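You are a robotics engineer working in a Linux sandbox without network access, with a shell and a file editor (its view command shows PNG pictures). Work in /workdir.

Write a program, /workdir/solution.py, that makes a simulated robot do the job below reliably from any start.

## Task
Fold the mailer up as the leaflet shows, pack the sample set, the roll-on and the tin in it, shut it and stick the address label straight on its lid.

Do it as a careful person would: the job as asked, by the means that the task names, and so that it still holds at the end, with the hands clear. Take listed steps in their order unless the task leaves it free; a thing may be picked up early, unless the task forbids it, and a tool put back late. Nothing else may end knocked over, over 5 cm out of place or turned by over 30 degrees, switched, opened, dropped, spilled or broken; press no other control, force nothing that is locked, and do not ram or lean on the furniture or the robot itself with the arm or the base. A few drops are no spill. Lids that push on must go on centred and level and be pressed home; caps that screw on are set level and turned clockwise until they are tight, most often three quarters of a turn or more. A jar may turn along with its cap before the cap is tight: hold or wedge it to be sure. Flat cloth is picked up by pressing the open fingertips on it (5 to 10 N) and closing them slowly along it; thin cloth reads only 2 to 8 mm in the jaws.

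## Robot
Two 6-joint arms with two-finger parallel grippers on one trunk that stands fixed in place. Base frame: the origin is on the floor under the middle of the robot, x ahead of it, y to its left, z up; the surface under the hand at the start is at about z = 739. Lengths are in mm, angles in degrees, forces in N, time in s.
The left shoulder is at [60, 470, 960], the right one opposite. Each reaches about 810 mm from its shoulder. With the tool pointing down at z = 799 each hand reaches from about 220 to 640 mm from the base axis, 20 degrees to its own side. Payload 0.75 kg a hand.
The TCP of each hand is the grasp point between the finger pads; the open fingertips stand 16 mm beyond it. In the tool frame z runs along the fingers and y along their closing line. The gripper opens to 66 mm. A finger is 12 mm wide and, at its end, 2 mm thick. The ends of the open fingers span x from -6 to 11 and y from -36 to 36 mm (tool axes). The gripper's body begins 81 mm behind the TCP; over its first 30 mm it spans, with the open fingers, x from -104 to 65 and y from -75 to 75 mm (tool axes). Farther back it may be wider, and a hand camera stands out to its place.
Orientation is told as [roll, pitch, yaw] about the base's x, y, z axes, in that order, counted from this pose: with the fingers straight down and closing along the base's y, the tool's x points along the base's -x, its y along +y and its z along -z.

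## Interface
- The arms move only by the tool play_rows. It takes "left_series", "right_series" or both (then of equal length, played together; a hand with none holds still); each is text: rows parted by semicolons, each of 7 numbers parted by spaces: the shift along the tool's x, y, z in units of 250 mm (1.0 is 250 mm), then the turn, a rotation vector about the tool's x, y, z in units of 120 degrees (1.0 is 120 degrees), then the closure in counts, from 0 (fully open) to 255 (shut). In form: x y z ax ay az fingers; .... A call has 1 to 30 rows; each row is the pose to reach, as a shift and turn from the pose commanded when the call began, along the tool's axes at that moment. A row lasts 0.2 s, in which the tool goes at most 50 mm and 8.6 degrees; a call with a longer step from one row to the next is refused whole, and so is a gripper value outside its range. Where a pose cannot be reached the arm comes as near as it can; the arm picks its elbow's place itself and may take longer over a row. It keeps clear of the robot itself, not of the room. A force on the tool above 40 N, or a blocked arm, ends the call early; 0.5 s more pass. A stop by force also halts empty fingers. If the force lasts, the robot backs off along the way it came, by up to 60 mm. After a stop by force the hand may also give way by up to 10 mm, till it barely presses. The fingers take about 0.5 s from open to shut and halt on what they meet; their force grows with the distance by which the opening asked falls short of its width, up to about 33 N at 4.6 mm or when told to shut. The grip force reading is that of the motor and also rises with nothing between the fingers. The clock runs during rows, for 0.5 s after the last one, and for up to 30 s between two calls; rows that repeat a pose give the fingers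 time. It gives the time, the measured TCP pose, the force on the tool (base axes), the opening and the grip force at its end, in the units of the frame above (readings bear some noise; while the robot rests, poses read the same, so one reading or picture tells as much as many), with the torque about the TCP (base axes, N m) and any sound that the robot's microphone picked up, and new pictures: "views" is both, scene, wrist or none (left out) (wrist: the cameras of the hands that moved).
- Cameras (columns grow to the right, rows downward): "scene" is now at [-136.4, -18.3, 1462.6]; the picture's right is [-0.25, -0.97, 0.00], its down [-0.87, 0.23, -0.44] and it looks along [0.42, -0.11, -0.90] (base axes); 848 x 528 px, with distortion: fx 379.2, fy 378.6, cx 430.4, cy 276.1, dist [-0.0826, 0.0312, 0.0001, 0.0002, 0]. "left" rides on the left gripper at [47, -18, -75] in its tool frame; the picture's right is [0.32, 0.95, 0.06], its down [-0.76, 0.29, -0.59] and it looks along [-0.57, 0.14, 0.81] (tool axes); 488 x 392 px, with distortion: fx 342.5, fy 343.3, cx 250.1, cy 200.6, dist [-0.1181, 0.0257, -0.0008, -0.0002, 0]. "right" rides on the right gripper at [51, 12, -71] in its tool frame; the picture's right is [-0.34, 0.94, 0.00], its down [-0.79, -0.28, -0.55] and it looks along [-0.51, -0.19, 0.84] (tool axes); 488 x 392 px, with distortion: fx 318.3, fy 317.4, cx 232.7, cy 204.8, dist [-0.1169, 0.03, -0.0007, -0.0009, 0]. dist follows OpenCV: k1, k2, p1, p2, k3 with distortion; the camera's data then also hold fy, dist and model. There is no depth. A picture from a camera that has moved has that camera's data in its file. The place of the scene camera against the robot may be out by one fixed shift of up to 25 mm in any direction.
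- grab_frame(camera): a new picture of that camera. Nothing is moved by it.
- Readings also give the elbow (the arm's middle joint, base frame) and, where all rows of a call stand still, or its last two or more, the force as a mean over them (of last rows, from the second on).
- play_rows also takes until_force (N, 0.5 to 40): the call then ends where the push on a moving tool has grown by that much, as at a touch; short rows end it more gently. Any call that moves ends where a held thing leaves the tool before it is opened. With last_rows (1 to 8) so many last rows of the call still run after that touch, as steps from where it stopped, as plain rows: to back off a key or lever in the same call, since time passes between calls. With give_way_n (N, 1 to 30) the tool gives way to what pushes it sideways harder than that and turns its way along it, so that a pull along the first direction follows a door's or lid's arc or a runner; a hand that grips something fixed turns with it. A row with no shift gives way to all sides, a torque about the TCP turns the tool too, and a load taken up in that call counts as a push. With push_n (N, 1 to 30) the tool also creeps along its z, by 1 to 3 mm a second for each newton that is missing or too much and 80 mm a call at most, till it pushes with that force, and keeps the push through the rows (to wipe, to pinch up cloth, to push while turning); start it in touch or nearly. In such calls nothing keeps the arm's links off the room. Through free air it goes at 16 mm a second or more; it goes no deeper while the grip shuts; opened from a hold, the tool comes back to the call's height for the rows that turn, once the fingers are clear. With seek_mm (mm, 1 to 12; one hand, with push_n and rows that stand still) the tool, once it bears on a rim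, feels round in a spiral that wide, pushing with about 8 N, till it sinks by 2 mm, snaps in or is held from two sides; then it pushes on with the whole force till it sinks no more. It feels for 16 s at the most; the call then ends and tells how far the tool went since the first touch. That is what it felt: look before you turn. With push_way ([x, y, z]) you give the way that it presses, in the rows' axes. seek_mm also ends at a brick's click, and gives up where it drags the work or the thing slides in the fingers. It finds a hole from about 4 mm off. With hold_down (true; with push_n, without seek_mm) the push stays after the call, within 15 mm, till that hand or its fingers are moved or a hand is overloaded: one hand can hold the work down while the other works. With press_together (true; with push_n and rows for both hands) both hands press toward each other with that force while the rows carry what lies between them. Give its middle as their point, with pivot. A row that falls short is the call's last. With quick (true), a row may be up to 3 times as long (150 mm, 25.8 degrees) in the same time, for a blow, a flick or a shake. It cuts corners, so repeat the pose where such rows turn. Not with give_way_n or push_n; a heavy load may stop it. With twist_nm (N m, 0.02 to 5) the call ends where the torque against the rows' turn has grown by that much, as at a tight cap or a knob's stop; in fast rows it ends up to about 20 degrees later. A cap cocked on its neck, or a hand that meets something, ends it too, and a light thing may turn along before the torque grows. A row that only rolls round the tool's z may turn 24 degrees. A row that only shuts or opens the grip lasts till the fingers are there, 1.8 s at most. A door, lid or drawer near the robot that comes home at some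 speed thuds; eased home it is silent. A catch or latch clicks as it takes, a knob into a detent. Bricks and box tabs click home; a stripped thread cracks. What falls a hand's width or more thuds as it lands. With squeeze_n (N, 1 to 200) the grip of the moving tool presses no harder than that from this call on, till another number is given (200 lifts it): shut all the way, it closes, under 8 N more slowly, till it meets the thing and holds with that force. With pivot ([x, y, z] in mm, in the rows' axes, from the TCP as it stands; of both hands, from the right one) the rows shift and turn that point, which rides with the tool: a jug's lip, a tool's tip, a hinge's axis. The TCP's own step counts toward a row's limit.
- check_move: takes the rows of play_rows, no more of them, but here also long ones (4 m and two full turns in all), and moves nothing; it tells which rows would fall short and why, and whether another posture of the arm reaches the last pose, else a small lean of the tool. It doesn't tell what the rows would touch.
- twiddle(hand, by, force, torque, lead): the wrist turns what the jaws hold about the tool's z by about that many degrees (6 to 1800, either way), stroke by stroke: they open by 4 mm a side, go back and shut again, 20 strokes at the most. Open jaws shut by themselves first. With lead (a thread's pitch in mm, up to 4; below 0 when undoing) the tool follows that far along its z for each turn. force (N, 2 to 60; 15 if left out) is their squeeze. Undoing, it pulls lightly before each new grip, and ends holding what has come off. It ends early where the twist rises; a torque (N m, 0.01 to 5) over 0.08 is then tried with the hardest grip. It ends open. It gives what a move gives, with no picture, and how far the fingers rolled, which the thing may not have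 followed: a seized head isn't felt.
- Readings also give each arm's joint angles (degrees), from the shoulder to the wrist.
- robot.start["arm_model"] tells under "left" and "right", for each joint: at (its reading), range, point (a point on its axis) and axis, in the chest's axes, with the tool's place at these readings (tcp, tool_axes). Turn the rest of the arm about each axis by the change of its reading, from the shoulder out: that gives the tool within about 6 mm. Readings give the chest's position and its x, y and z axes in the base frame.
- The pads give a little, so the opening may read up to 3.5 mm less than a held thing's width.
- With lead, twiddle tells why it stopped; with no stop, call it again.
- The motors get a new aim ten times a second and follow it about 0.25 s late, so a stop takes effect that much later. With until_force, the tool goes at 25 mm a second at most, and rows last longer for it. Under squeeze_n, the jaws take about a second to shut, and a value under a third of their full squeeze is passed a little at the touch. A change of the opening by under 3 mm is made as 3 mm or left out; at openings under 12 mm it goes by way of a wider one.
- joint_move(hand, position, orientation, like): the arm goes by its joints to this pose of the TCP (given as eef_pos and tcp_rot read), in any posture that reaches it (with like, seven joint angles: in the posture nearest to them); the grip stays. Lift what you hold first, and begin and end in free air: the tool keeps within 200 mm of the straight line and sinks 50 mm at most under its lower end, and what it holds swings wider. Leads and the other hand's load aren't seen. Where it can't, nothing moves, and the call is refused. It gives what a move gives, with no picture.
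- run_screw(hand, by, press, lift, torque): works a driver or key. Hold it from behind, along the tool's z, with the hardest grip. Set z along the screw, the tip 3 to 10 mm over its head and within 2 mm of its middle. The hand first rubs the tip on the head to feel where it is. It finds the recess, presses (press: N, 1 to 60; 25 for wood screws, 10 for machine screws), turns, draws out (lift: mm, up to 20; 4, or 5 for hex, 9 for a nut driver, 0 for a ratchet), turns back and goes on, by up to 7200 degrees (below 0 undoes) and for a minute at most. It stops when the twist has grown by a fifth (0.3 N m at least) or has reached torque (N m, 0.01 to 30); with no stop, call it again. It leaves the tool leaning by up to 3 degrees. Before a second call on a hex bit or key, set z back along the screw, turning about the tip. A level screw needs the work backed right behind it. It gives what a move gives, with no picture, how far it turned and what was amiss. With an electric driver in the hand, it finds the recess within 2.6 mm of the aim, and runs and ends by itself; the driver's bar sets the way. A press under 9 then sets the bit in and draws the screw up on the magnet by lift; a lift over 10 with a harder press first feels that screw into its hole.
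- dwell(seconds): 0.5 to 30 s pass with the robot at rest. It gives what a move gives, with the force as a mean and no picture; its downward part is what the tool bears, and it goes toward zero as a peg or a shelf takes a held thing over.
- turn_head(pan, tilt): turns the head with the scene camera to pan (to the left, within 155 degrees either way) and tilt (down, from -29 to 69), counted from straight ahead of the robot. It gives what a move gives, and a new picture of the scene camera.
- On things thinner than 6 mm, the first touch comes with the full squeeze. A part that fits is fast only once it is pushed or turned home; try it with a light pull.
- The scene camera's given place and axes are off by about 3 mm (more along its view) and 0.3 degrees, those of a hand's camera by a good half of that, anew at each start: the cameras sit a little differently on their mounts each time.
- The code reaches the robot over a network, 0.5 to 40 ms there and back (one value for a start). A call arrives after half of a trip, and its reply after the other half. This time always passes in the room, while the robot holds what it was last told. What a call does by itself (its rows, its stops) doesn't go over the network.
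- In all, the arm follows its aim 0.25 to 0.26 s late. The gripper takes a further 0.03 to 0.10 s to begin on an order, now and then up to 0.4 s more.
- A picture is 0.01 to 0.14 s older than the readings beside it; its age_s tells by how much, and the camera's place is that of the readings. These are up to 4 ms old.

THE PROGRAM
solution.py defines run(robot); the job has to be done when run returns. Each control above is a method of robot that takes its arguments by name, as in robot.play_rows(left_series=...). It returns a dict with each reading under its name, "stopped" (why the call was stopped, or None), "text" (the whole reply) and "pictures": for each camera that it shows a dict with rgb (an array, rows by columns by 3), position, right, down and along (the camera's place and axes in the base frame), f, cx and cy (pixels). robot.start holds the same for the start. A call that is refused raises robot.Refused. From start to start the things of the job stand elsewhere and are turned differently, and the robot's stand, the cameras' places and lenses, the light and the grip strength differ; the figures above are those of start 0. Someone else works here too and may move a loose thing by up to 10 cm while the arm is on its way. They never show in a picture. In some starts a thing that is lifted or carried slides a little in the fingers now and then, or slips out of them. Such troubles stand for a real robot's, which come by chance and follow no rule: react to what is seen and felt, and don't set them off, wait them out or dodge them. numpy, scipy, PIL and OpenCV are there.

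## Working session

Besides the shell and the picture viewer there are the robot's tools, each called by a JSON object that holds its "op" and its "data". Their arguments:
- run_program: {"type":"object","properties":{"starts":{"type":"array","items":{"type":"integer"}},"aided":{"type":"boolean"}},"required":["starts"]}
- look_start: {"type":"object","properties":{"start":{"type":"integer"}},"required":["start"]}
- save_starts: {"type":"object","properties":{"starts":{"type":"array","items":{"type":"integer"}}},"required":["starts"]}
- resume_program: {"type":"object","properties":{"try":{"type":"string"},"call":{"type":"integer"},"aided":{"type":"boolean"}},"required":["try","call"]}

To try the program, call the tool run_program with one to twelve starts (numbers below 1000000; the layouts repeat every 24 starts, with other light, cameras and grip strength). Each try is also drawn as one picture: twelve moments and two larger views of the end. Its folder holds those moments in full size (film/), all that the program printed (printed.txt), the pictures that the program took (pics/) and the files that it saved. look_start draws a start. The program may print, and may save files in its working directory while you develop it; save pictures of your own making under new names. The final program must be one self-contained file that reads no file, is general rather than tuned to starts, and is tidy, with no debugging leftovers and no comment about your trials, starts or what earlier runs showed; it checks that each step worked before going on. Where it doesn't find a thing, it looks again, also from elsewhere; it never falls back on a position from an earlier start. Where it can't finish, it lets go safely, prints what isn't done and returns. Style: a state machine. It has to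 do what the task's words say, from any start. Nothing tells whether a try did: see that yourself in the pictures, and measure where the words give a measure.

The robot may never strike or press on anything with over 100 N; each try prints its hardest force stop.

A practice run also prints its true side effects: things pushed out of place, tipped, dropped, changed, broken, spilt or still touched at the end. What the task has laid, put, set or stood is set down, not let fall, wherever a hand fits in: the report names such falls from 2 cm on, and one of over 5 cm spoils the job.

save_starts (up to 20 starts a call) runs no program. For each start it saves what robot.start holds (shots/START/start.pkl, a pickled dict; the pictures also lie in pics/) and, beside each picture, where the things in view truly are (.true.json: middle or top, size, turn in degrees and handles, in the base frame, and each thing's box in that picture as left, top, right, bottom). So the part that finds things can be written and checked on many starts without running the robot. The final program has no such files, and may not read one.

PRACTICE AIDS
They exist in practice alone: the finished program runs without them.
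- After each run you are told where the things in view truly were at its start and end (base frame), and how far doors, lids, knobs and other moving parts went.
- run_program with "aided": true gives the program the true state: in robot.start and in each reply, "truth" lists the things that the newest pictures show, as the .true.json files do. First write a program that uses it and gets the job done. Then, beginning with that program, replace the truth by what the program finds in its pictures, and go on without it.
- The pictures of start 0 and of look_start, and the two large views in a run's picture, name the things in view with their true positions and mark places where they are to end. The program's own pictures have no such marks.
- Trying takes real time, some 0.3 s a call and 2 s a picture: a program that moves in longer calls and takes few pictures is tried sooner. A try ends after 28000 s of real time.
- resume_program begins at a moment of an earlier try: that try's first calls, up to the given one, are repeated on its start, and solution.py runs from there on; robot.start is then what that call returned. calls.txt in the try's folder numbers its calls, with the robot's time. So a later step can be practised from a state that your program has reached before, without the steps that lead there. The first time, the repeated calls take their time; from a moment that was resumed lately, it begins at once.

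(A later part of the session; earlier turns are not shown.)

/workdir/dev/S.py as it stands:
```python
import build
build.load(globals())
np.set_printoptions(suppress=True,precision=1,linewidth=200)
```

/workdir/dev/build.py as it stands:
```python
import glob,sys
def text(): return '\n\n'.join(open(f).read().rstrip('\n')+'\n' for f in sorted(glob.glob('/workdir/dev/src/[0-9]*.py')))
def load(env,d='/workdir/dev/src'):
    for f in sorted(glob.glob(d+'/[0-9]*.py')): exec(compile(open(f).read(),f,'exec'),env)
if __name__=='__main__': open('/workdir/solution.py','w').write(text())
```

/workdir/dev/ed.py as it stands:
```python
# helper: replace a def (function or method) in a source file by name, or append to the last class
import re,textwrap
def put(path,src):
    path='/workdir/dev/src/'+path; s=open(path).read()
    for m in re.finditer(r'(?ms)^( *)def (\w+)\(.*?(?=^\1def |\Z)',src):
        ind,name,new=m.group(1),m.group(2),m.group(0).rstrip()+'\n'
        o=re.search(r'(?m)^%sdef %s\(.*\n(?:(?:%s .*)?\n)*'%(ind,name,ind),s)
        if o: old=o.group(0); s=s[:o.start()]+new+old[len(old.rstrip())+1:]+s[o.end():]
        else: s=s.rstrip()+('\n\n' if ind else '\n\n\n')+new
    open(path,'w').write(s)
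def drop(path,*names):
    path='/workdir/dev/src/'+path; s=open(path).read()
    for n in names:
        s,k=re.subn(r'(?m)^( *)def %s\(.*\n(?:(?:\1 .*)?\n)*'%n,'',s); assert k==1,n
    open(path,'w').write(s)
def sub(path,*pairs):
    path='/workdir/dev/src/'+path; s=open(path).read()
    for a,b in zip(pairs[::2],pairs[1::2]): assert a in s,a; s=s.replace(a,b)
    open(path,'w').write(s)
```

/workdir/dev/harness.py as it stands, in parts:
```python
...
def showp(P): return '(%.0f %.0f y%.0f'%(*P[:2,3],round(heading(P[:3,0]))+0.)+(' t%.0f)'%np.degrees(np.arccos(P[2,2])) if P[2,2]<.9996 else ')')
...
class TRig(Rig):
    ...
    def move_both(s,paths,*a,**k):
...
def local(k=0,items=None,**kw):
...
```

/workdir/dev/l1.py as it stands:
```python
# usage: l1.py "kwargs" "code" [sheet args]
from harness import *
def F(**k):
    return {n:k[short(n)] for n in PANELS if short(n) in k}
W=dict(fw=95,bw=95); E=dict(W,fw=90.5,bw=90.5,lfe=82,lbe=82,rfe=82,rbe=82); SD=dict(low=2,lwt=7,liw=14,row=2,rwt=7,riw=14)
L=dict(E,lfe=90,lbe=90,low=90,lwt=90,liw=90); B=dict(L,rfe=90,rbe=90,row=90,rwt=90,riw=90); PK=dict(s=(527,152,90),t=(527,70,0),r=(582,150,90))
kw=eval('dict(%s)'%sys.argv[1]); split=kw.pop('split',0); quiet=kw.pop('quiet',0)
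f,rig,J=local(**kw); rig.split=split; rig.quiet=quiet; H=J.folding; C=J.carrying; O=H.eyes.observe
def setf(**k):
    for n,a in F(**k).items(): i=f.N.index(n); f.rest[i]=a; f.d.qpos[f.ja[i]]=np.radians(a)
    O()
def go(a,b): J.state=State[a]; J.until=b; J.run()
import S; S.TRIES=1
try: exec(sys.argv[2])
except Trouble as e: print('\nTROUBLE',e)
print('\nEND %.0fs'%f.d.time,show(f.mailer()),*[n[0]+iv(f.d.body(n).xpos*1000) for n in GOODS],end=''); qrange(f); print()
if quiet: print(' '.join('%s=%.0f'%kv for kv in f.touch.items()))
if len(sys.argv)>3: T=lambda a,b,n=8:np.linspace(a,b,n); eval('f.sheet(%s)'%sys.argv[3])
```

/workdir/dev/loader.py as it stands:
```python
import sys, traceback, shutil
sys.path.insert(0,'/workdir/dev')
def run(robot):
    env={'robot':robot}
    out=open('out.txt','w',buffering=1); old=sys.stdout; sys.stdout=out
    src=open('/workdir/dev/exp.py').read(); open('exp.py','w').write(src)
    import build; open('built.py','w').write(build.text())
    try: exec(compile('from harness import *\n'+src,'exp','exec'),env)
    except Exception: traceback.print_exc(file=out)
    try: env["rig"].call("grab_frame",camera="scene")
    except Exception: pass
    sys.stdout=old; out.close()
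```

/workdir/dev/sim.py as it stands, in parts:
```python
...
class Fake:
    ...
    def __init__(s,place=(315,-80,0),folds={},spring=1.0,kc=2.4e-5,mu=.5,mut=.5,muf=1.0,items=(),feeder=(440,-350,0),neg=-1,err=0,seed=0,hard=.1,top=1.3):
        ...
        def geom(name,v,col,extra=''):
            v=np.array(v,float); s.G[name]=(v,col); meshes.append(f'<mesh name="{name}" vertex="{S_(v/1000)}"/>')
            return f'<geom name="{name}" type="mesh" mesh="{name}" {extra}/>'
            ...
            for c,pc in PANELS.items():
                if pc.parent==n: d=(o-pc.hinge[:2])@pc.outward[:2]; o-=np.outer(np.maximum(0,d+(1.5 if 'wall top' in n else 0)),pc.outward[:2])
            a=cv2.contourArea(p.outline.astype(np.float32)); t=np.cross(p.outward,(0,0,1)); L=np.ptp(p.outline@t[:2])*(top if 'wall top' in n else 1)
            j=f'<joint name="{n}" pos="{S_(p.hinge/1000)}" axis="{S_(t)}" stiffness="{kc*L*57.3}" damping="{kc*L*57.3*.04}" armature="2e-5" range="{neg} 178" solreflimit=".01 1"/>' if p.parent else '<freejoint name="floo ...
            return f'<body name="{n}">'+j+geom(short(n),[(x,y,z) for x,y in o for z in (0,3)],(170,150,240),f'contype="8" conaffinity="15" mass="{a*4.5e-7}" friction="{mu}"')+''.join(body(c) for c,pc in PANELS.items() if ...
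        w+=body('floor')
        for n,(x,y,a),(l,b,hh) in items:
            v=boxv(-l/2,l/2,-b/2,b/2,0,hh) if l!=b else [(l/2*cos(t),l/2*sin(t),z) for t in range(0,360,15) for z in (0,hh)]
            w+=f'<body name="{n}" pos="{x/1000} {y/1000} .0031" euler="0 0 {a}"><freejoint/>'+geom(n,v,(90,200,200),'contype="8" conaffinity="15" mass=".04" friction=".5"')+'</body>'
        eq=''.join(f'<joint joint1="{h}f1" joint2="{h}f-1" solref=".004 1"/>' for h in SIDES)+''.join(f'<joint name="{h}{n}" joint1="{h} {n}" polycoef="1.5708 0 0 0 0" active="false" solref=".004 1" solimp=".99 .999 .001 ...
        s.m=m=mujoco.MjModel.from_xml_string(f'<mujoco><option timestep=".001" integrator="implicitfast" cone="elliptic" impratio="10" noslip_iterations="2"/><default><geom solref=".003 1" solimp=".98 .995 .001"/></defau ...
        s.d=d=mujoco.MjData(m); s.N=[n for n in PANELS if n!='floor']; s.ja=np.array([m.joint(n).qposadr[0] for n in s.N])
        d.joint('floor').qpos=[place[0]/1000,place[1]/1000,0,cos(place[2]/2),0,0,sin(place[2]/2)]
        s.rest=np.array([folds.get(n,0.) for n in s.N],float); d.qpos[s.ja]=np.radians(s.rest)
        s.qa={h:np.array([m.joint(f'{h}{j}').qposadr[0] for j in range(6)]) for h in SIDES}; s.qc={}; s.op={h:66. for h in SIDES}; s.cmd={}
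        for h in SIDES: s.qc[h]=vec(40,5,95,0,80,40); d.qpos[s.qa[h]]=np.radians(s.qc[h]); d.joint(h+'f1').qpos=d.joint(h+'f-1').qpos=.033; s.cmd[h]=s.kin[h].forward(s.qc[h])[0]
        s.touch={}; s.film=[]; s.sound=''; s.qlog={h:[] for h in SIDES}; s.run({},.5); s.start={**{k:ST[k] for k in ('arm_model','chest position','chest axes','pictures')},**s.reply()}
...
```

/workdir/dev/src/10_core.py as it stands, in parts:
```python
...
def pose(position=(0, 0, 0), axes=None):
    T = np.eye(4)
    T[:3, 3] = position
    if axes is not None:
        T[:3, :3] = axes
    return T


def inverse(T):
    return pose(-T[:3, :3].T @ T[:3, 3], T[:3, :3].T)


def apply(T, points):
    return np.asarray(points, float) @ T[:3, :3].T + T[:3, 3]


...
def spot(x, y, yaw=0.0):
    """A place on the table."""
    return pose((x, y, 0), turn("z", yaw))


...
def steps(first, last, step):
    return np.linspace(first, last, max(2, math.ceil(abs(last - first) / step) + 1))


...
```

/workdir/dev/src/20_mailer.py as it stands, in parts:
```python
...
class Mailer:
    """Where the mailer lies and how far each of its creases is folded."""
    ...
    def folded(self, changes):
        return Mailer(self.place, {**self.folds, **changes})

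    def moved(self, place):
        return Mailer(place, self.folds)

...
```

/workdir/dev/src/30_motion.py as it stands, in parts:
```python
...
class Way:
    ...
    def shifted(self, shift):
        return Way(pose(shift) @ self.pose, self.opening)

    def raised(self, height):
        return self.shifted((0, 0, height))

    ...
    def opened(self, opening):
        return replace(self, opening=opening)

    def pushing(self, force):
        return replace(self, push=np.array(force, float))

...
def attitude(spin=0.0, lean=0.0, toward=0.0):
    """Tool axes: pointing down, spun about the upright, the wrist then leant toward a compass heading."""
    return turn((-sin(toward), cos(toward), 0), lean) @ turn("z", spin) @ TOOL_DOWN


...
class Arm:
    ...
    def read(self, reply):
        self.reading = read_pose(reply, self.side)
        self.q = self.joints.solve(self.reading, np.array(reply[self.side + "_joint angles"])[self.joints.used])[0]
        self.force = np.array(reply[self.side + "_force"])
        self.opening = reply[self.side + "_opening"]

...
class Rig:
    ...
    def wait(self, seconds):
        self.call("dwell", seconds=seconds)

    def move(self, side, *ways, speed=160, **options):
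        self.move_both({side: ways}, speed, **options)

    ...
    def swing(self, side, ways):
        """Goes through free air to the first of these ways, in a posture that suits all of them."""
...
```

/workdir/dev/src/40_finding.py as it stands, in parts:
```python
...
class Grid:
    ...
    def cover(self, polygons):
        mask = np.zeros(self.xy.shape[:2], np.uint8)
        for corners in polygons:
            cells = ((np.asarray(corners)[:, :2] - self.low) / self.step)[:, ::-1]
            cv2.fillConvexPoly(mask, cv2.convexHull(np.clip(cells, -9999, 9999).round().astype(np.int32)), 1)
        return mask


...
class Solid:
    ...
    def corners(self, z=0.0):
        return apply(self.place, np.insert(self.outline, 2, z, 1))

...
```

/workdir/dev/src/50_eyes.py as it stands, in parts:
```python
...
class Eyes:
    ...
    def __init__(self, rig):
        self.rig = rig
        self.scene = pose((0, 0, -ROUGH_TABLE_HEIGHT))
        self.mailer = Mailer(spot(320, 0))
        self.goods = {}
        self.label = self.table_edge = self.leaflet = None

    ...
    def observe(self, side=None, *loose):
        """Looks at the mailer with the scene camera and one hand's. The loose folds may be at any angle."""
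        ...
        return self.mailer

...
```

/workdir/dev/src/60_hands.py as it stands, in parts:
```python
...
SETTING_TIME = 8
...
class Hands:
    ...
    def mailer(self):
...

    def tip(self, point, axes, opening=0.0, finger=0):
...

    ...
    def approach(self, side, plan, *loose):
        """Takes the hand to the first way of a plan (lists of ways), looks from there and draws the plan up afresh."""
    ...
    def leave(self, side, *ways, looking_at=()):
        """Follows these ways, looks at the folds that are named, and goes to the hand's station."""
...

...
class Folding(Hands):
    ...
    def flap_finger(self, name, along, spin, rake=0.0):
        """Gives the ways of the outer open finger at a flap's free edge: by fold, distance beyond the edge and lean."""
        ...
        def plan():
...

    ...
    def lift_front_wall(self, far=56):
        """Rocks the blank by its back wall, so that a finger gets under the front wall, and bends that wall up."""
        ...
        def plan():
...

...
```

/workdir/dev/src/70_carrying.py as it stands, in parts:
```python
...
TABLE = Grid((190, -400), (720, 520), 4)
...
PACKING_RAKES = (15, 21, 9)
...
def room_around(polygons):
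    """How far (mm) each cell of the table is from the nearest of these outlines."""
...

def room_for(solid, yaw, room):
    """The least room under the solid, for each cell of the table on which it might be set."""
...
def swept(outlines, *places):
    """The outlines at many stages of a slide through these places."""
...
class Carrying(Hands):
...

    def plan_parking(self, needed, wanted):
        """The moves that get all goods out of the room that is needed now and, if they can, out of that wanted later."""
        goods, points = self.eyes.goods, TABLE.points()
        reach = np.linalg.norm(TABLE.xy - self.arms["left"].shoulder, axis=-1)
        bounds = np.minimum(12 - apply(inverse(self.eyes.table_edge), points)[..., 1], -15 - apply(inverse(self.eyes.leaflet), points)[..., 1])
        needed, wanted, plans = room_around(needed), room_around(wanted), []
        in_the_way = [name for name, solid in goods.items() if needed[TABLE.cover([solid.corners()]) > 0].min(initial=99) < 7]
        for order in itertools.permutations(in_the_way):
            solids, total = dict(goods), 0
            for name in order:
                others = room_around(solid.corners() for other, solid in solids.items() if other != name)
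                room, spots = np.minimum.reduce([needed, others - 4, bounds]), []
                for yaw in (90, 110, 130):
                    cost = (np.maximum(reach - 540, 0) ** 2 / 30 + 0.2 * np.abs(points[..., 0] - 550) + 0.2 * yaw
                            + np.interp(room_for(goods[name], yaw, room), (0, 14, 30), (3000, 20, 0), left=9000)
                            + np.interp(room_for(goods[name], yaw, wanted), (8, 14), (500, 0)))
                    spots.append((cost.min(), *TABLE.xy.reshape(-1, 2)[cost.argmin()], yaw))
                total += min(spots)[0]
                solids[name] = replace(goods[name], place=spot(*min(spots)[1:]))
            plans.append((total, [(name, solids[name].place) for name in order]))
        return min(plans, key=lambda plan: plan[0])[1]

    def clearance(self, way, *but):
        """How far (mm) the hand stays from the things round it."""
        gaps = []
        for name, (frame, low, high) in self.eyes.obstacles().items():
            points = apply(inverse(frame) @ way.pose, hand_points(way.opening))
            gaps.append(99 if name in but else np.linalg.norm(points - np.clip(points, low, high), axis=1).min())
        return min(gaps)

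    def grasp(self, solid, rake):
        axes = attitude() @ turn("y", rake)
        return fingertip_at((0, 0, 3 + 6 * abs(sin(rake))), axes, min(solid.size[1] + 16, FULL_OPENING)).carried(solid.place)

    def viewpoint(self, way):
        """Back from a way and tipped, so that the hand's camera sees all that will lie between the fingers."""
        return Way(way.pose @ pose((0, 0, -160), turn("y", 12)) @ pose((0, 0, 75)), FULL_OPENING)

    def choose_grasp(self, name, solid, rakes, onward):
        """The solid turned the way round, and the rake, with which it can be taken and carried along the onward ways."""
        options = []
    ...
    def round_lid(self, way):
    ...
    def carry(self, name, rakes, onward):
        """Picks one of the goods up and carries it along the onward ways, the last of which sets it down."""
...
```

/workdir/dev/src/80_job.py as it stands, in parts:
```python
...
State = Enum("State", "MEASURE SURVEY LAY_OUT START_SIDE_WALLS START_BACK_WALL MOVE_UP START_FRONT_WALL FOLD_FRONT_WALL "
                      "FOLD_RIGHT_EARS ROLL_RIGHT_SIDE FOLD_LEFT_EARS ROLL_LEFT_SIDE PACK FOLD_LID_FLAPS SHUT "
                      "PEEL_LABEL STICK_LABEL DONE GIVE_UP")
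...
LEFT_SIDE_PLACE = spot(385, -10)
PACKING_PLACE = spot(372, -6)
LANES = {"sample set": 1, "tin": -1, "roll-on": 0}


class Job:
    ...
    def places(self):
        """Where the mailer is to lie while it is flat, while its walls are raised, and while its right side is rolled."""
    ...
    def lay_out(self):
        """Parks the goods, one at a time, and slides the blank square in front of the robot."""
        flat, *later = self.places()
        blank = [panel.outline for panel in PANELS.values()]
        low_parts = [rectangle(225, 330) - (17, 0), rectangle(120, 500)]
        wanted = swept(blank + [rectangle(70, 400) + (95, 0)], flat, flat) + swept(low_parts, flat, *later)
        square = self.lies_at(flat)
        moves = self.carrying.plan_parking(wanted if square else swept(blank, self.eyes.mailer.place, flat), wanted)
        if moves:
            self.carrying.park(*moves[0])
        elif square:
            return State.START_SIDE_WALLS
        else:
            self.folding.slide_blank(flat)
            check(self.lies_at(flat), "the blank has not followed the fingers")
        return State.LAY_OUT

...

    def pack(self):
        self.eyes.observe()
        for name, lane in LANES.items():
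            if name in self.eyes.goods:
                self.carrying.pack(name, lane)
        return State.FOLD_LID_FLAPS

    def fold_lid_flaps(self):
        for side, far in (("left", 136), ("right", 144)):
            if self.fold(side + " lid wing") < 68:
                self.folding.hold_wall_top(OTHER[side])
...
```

View /workdir/pics/m.png

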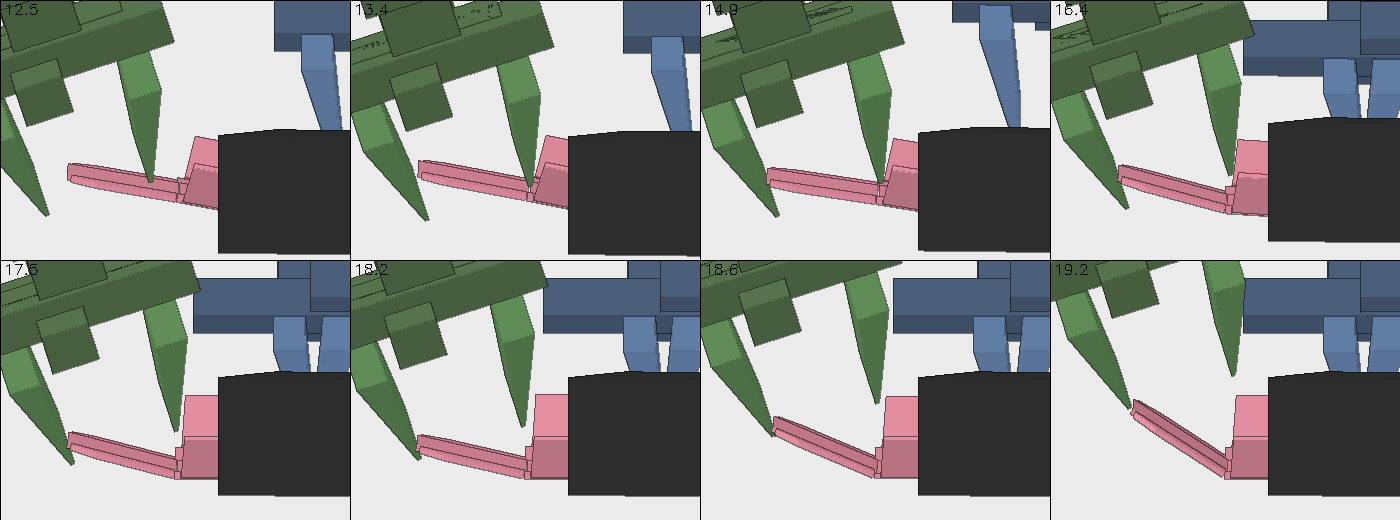

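```bash
cd /workdir/dev; python3 - <<'EOF'
from ed import *
put('60_hands.py','''    def lift_front_wall(self, far=58):
        """Rocks the blank by its back wall, so that a finger gets under the front wall, and bends that wall up."""
        name, axes = "front wall", attitude(90, 18, 90)
        finger = self.flap_finger(name, 25, 90, 20)

        def rocking(degrees):
            point = apply(PANELS["back wall"].swing(self.mailer.folds["back wall"] - degrees), (118, 50, CARD + 2))
            return self.tip(point, axes, FULL_OPENING, -1)

        def under(fold, force):
            return finger(fold, -11, 18).pushing(force * self.mailer.place[:3, :3] @ (cos(fold / 2), 0, sin(fold / 2)))

        self.approach("right", lambda: [[finger(11, 9, 18).raised(110), finger(11, 9, 18)]])
        self.approach("left", lambda: [[rocking(0).shifted((-40, 60, 70)), rocking(0)]], "back wall")
        self.rig.move("right", finger(11, 9, 18))
        self.rig.move("left", rocking(-20), rocking(0), rocking(13), speed=60)
        self.rig.move("right", under(11, 0), speed=40)
        self.rig.move("left", rocking(0), rocking(-10), speed=25)
        floor = self.tip((28, 50, CARD + 2), axes)
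        self.rig.move_both({"left": [floor.raised(40), floor.raised(12), floor, floor.pushing((0, 0, -10)), floor.pushing((0, 0, -20))],
                            "right": [*(under(11, force) for force in (0, 0, 1.5, 3)), *(under(fold, 3.5) for fold in steps(11, far, 6))]}, 80)
        self.arms["left"].hold = Hold.PRESS
        self.rig.wait(SETTING_TIME / 2)
        self.leave("right", under(30, 0), finger(15, 9, 18), finger(15, 9, 18).raised(90), looking_at=[name])
''')
EOF
time python3 l1.py "k=0,place=(395,40,0),folds=F(bw=42,lbe=26,**SD),items=PK" "go('START_FRONT_WALL','ROLL_RIGHT_SIDE')" | cut -c1-190 | grep -v -e release  -e hold_down -e touch_down| tail -n +8
```

```text
  6 13s lift_front_wall:216 (396 40 y0 t12) fw:-1 bw:35 lid:1 tf:1 low:1 | L.f-:bw=1 leaflet:tf=1  [L lag 0,0,-1 F 0,0,0 o66]
  7 14s lift_front_wall:217 (396 40 y0 t13) | R.f-:fw=0  [R lag 0,0,-1 F 0,0,0 o66]
  8 16s lift_front_wall:218 (396 40 y0 t11) bw:36 lid:-1 tf:0 low:0 | R.f+:fw=0  [L lag 0,0,0 F 0,0,0 o66]
  9 19s lift_front_wall:220 (397 39 y0) fw:68 bw:37 low:1 lfe:-1 row:1 | R.f+:fw=7 L.f+:floor=20 L.f-:floor=21  [L lag -1,0,0 F 2,-1,20 o-0] [R lag 10,-2,5 F -2,-1,1 o66]
  10 23s lift_front_wall:223 fw:70 | R.f+:fw=1 
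  11 25s lift_front_wall:224 fw:35 lfe:1 |   [R lag 0,0,1 F 0,0,0 o66]
  12 28s lift_front_wall:224  | L.f+:floor=10 L.f-:floor=10  [R lag 0,0,0 F 0,0,0 o66]
## 12 28s FOLD_FRONT_WALL 
  18 37s fold_front_wall:240  |   q 33,-8,121,13,47,-66
  19 40s fold_front_wall:240  |   [R lag 0,0,-1 F 0,0,0 o66]
  20 41s fold_front_wall:241  |   [R lag 0,0,-1 F 0,0,0 o66]
  21 46s fold_front_wall:242 (402 41 y0) fw:141 lfe:-6 rfe:-6 | L.f+:low=28 L.f-:low=53 R.f+:fw=28  [R lag 1,-1,13 F -14,-16,22 o30]
  22 54s fold_front_wall:243 (407 42 y-1) lwt:2 | L.f+:lwt=5 L.f-:lwt=9 
  23 57s fold_front_wall:245 (408 42 y-1) fw:84 lwt:7 lfe:0 rfe:0 | L.f+:low=18 L.f+:lwt=3 L.f-:low=24  [R lag 0,0,1 F 0,0,0 o30]
  24 60s fold_front_wall:245 (409 42 y-1) | L.f-:low=17  [R lag 0,0,0 F 0,0,0 o30]
## 24 60s FOLD_RIGHT_EARS 
  30 74s hold_back_wall:260  |   q -7,2,131,-111,-78,102
  31 76s hold_back_wall:260  |   [L lag 0,0,-1 F 0,0,0 o50]
  32 77s hold_back_wall:262 llw:-1 | L.f+:llw=4  [L lag 0,1,-1 F 0,0,0 o50]
  33 80s hold_back_wall:263 (410 42 y-1) bw:91 lid:0 lbe:1 llw:0 | L.f+:llw=24 L.f+:bw=26 L.f-:lbe=12 L.f+:lbe=26 L.f-:bw=33  [L lag 3,10,-7 F -4,8,0 o3]
  34 81s hold_back_wall:264  |   [L lag 0,-1,0 F 7,-2,17 o3]
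  37 87s drag:107 (399 91 y1) bw:91 low:0 | L.f+:lbe=15  [L lag -1,3,0 F 2,-2,5 o3]
  38 88s slide_held:132 (398 91 y1) bw:90 |   [L lag -1,1,0 F 1,1,3 o3]
  39 91s roll_back_ear:285 (396 91 y1) |   q 17,12,107,-127,-81,110
  40 93s roll_back_ear:285 (395 90 y1) |   [R lag 0,0,-1 F 0,0,0 o-0]
  41 94s roll_back_ear:286  |   [R lag -1,0,-1 F 0,0,0 o-0]
  42 99s roll_back_ear:287 (401 97 y2) bw:89 lid:-1 low:1 rbe:138 rlw:-1 | R.f+:rbe=4 R.d405:rlw=7 R.f-:bw=6  [R lag 8,-6,1 F -1,-6,4 o20]
  43 107s roll_back_ear:288 (401 98 y2) bw:90 rbe:137 | L.f+:lbe=16 R.f+:rbe=2 R.f-:bw=2 
  44 109s roll_back_ear:289 (395 92 y1) lid:0 low:0 rbe:82 rlw:0 | R.d405:rlw=3 R.f+:rbe=1  [R lag 0,0,0 F 0,0,0 o57]
  45 111s roll_back_ear:289 (394 91 y0) |   [R lag 0,0,0 F 0,0,0 o57]
  46 114s twist:302  | L.f+:lbe=15  q 48,10,96,-14,80,141
  47 116s twist:302  |   [R lag -1,0,-1 F 0,0,0 o32]
  48 122s twist:303 (398 85 y5) fw:81 bw:88 low:1 lbe:-4 rfe:147 | L.f+:lbe=23 R.f+:rfe=74 R.f-:rfe=73 R.f+:fw=57  [R lag 11,-10,0 F 0,-4,3 o3]
  49 130s twist:304 (395 94 y5 t3) fw:82 low:0 row:3 rfe:146 | R.f-:rfe=40 
  50 134s twist:307 (392 102 y0 t2) fw:84 bw:90 lbe:0 row:2 rfe:88 | R.f+:fw=32 R.f-:rfe=66 L.f+:lbe=27 L.d405:llw=5  [R lag 0,0,1 F 0,0,0 o28]
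  51 136s twist:307 (393 102 y0 t2) | L.d405:llw=3 L.f+:lbe=6 L.f-:lbe=7  [R lag 0,0,0 F 0,0,0 o28]
END 136s (393 102 y0 t2) fw:84 bw:90 lwt:7 liw:14 row:2 rwt:7 riw:14 rfe:88 rbe:82 s513,157,0 r558,161,0 t527,70,0
 left [  -7.   -8.   72. -111.  -78.   32.] [ 41.  52. 131.  31.  80. 122.] min|j5| 31.0
 right [  13.  -13.   48. -127.  -82.  -67.] [ 71.  63. 127.  14.  90. 157.] min|j5| 29.0
real	0m42.516s
user	0m41.443s
sys	0m0.177s
```

```bash
cd /workdir/dev; python3 - <<'EOF'
s=open('sim.py').read()
s=s.replace("""geom(n,v,(90,200,200),'contype="8" conaffinity="15" mass=".04" friction=".5"')+'</body>'""","""geom(n,v,(90,200,200),'contype="8" conaffinity="15" mass=".04" friction=".5" solref=".006 1"').replace(f'type="mesh" mesh="{n}"',f'type="box" size="{l/2000} {b/2000} {hh/2000}" pos="0 0 {hh/2000}"' if l!=b else f'type="cylinder" size="{l/2000} {hh/2000}" pos="0 0 {hh/2000}"')+'</body>'""")
open('sim.py','w').write(s)
EOF
cat > t18.py <<'EOF'
# parking plans only, no physics
from harness import *
import viz
ims=[]
for k in range(12):
    f,rig,J=local(k); C=J.carrying; e=J.eyes; o='%d '%k+' '.join(showp(p) for p in J.places()); t=time.time()
    def park(n,p):
        global o
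        onward=lambda solid,rake:[C.grasp(solid,rake).raised(35),C.grasp(replace(solid,place=p),rake).raised(35),C.grasp(replace(solid,place=p),rake).raised(-1)]
        s,r=C.choose_grasp(n,e.goods[n],PARKING_RAKES,onward); o+=' | %s %s r%s -> %s'%(n[0],showp(s.place) if s else 'NOGRASP',r,showp(p)); e.goods[n]=replace(e.goods[n],place=p)
    def slide(g):
        global o
        e.mailer=e.mailer.moved(g); o+=' | slide'
    C.park=park; J.folding.slide_blank=slide
    for i in range(9):
        if J.lay_out()!=State.LAY_OUT: break
    else: o+=' LOOP'
    e.mailer=Mailer(PACKING_PLACE).folded({n:90 for n in PANELS if 'wall' in n or 'ear' in n})
    for n in LANES:
        s,r=C.choose_grasp(n,e.goods[n],PACKING_RAKES,lambda s,r:[]); o+=' P%s'%r
    print(o,'%.0fs'%(time.time()-t))
EOF
python3 t18.py
```

```text
0 (305 -65 y0) (395 40 y0) (398 88 y0) | slide | s (464 198 y57) r20 -> (546 200 y90) | r (317 266 y-45) r20 -> (502 312 y90) P15 P15 P21 1s
1 (305 -65 y0) (395 40 y0) (398 65 y0) | slide | s (516 222 y88) r20 -> (550 244 y90) | r (388 293 y91) r20 -> (490 288 y90) P15 P21 P15 0s
2 (305 -96 y0) (395 40 y0) (398 40 y0) | s NOGRASP rNone -> (198 208 y90) | t (327 152 y113) r20 -> (534 192 y90) | slide PNone P15 PNone 2s
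3 (305 -102 y0) (395 40 y0) (398 40 y0) | s (258 148 y30) r20 -> (190 192 y90) | t (407 166 y97) r20 -> (534 200 y90) | slide PNone P15 PNone 1s
4 (305 -65 y0) (395 40 y0) (398 40 y0) | t (287 223 y94) r20 -> (498 284 y90) | slide | r (450 205 y112) r20 -> (210 256 y90) P15 P15 PNone 1s
5 (304 -65 y0) (395 40 y0) (398 79 y0) | slide | r (366 305 y-23) r20 -> (526 180 y90) | t (291 273 y92) r20 -> (270 300 y90) PNone P15 P15 1s
6 (305 -65 y0) (395 40 y0) (398 40 y0) | slide | s (458 139 y5) r10 -> (550 256 y90) | t (327 273 y112) r20 -> (262 292 y90) P15 P15 P15 1s
7 (305 -125 y0) (395 40 y0) (398 40 y0) | t (365 51 y111) r20 -> (214 188 y90) | slide | s (472 148 y94) r20 -> (550 72 y110) P15 P21 P15 1s
8 (305 -65 y0) (395 40 y0) (398 41 y0) | slide | t (284 275 y87) r20 -> (542 192 y90) | s (412 245 y113) r20 -> (242 300 y90) PNone P15 PNone 1s
9 (305 -65 y0) (395 40 y0) (398 40 y0) | t (259 183 y49) r20 -> (550 244 y90) | s NOGRASP rNone -> (538 156 y90) | slide | r (447 184 y-39) r10 -> (202 244 y90) P15 P15 PNone 3s
10 (305 -65 y0) (395 40 y0) (398 40 y0) | r (577 78 y128) r20 -> (550 244 y90) | slide | s (447 176 y13) r20 -> (210 264 y90) | t (378 246 y109) r20 -> (534 152 y90) PNone P15 P15 1s
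11 (305 -132 y0) (395 33 y0) (398 40 y0) | r (367 103 y-45) r10 -> (190 160 y90) | s (500 32 y88) r20 -> (586 152 y90) | slide | t NOGRASP rNone -> (534 68 y90) P15 P15 PNone 3s
```

```bash
cd /workdir/dev; python3 - <<'EOF'
from ed import *
put('70_carrying.py','''    def plan_parking(self, needed, wanted):
        """The moves that get all goods out of the room that is needed now and, if they can, out of that wanted later."""
        goods, points = self.eyes.goods, TABLE.points()
        reach = np.linalg.norm(TABLE.xy - self.arms["left"].shoulder, axis=-1)
        awkward = np.maximum(reach - 550, 0) ** 2 / 30 + np.interp(points[..., 0], (266, 274, 500, 540), (9000, 70, 20, 0))
        bounds = np.minimum(8 - apply(inverse(self.eyes.table_edge), points)[..., 1], -15 - apply(inverse(self.eyes.leaflet), points)[..., 1])
        needed, wanted, plans = room_around(needed), room_around(wanted), []

        def best_spot(solid, others):
            under = TABLE.cover([solid.corners()]) > 0
            spots = [(9000 * (needed[under].min(initial=99) < 7) + 900 * (wanted[under].min(initial=99) < 7), None)]
            room = np.minimum.reduce([needed, room_around(other.corners() for other in others) - 4, bounds])
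            for yaw in (90, 110, 130):
                cost = (awkward + 0.3 * yaw + np.interp(room_for(solid, yaw, room), (0, 7, 14, 30), (9000, 900, 40, 0))
                        + np.interp(room_for(solid, yaw, wanted), (8, 14), (900, 0)))
                spots.append((cost.min(), spot(*TABLE.xy.reshape(-1, 2)[cost.argmin()], yaw)))
            return min(spots, key=lambda option: option[0])

        for order in itertools.permutations(goods):
            solids, total, moves = dict(goods), 0, []
            for name in order:
                cost, place = best_spot(solids.pop(name), solids.values())
                total += cost
                solids[name] = goods[name] if place is None else replace(goods[name], place=place)
                moves += [] if place is None else [(name, place)]
            plans.append((total, moves))
        return min(plans, key=lambda plan: plan[0])[1]
    def pack(self, name):
        """Lays one of the goods in the mailer. The first is pushed to the left, the second to the right, the last goes between."""
        widths = [solid.size[1] for solid in self.eyes.packed.values()]
        side = (1, -1, 0)[len(widths)]
        lane = 24 * side if side else (widths[1] - widths[0]) / 2

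        def inside(way, u, v, z):
            return way.shifted(self.mailer.place[:3, :3] @ (u, v - lane, z))

        def onward(solid, rake):
            lifted = self.grasp(solid, rake).raised(35)
            there = self.grasp(replace(solid, place=self.mailer.place @ spot(0, lane, 180)), rake).raised(CARD)
            return [lifted, self.round_lid(lifted), inside(there, -15, 260, 100), inside(there, -8, lane, 100), *map(there.raised, (85, 8, -1))]

        self.carry(name, PACKING_RAKES, onward)
        solid, way = self.eyes.goods.pop(name), self.arms["left"].aim
        shut, width = way.opened(0), solid.size[1]
        self.eyes.packed[name] = replace(solid, place=pose((0, side * (82 - width / 2) if side else lane, CARD)))
        if side:
            behind = lane - side * (width / 2 + 10)
            self.rig.move("left", way.raised(25), *(inside(shut, 0, behind, z) for z in (25, 25, 3)), speed=80)
            self.rig.move("left", inside(shut, 0, side * (77 - width), 3), inside(shut, 0, side * (66 - width), 5), speed=40)
        over = inside(way.opened(30), -5, 0, 130)
        self.rig.move("left", self.arms["left"].aim.raised(25), over)
        self.eyes.observe("left")
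        self.leave("left", over.shifted((-10, 150, 20)))
''')
sub('50_eyes.py','        self.goods = {}\n','        self.goods, self.packed = {}, {}\n')
sub('80_job.py','LANES = {"sample set": 1, "tin": -1, "roll-on": 0}\n','','swept(low_parts, flat, *later)','swept(low_parts, flat, *later, LEFT_SIDE_PLACE)')
put('80_job.py','''    def pack(self):
        def effort(name):
            solid = self.eyes.goods[name]
            graspable = self.carrying.choose_grasp(name, solid, PACKING_RAKES, lambda *_: [])[0]
            return not graspable, np.linalg.norm(solid.place[:2, 3] - self.rig.arms["left"].shoulder)

        self.eyes.observe()
        self.carrying.pack(min(self.eyes.goods, key=effort))
        return State.PACK if self.eyes.goods else State.FOLD_LID_FLAPS
''')
EOF
sed -i 's/in LANES/in GOODS/' t18.py; python3 t18.py; time python3 l1.py "k=2" "go('LAY_OUT','START_SIDE_WALLS')" | cut -c1-190 | grep -v -e release  -e hold_down 
```

```text
0 (305 -65 y0) (395 40 y0) (398 88 y0) | s (464 198 y57) r20 -> (542 196 y90) | r (317 266 y-45) r20 -> (502 312 y90) | slide P15 P21 P15 1s
1 (305 -65 y0) (395 40 y0) (398 65 y0) | r (388 293 y91) r20 -> (586 300 y90) | s (516 222 y88) r20 -> (534 184 y90) | slide P15 P15 P21 1s
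2 (305 -96 y0) (395 40 y0) (398 40 y0) | t (327 152 y113) r20 -> (538 188 y90) | s NOGRASP rNone -> (606 44 y130) | slide PNone PNone P15 3s
3 (305 -102 y0) (395 40 y0) (398 40 y0) | s NOGRASP rNone -> (590 40 y90) | t (407 166 y97) r20 -> (534 196 y90) | slide PNone PNone P15 3s
4 (305 -65 y0) (395 40 y0) (398 40 y0) | r (450 205 y112) r20 -> (566 136 y130) | t (287 223 y94) r20 -> (274 276 y90) | slide P15 P15 P15 1s
5 (304 -65 y0) (395 40 y0) (398 79 y0) | t (291 273 y72) r20 -> (274 284 y90) | slide | r (366 305 y-23) r20 -> (538 160 y90) PNone P15 P15 2s
6 (305 -65 y0) (395 40 y0) (398 40 y0) | s (458 139 y5) r10 -> (542 256 y90) | t (327 273 y112) r20 -> (278 284 y90) | slide P15 P15 P15 2s
7 (305 -125 y0) (395 40 y0) (398 40 y0) | s (472 148 y94) r20 -> (550 72 y110) | t (365 51 y111) r20 -> (534 180 y90) | slide P15 P15 P15 1s
8 (305 -65 y0) (395 40 y0) (398 41 y0) | s (412 245 y113) r20 -> (538 172 y90) | t (284 275 y87) r20 -> (302 316 y90) | slide P15 PNone P15 2s
9 (305 -65 y0) (395 40 y0) (398 40 y0) | r (447 184 y-39) r10 -> (526 224 y90) | s NOGRASP rNone -> (590 236 y90) | t (259 183 y49) r20 -> (534 128 y90) | slide P15 P15 P15 3s
10 (305 -65 y0) (395 40 y0) (398 40 y0) | s (447 176 y13) r20 -> (542 208 y90) | r (577 78 y128) r20 -> (602 276 y90) | t (378 246 y109) r20 -> (542 296 y90) | slide P15 PNone P21 1s
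11 (305 -132 y0) (395 33 y0) (398 40 y0) | t (517 150 y103) r20 -> (534 156 y90) | s (500 32 y88) r30 -> (602 148 y90) | r NOGRASP rNone -> (538 64 y110) | slide PNone P15 P21 4s

## 0 0s LAY_OUT 
  1 2s come_over:91 (315 -145 y-15) |   q 32,-7,122,28,42,127
  2 4s come_over:92  |   [L lag 0,0,-1 F 0,0,0 o66]
  3 5s carry:142  |   [L lag 0,0,0 F 0,0,0 o66]
  4 6s carry:143  |   [L lag 0,0,0 F 0,0,0 o66]
  5 7s carry:145  | L.f+:tin=13 L.f-:tin=12  [L lag 0,0,0 F 0,0,1 o50]
  6 9s carry:148  |   [L lag 0,1,-1 F 0,0,0 o50]
  7 11s carry:149  |   [L lag 1,0,1 F -1,0,1 o50]
  8 11s carry:151  |   [L lag 1,0,0 F 0,0,0 o59]
  9 13s park:162  |   [L lag 0,0,1 F 0,0,0 o66]
  10 15s park:164  |   [L lag -1,0,0 F 0,0,0 o66]
## 10 15s LAY_OUT LAY_OUT: the sample set lies where it cannot be grasped
#! recover
END 19s (315 -145 y-15)  s534,1,0 r581,124,0 t538,188,0
 left [18. -8. 71.  0. 14. 40.] [ 47.  50. 132.  53.  80. 141.] min|j5| 14.0
 right [24. -6. 95. -0. 72. 24.] [ 40.   5. 113.   0.  80.  40.] min|j5| 72.0
real	0m29.082s
user	0m28.549s
sys	0m0.110s
```

```bash
cd /workdir/dev && wc -l src/*.py harness.py l1.py exp.py loader.py build.py ed.py t18.py && ls
```

```text
   144 src/10_core.py
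   137 src/15_pictures.py
   155 src/20_mailer.py
   268 src/30_motion.py
   190 src/40_finding.py
   123 src/50_eyes.py
   408 src/60_hands.py
   241 src/70_carrying.py
   201 src/80_job.py
   128 harness.py
    18 l1.py
    27 exp.py
    12 loader.py
     5 build.py
    19 ed.py
    21 t18.py
  2097 total
S.py
__pycache__
blank.py
build.py
cal0.pkl
cal1.pkl
clr.py
core.py
crop.py
d1.py
d2.py
d3.py
des.py
ed.py
exp.py
harness.py
l0.py
l1.py
lab.py
last
lines.pkl
loader.py
mont.py
o1
o2
old_hands3.py
old_hands7.py
old_harness7.py
p2.sh
pre1.py
q1.py
q2.py
q3.py
q4.py
sim.py
src
t1.py
t10.py
t11.py
t12.py
t13.py
t14.py
t15.py
t16.py
t17.py
t18.py
t2.py
t3.py
t4.py
t5.py
t6.py
t7.py
t8.py
t9.py
top.py
viz.py
```

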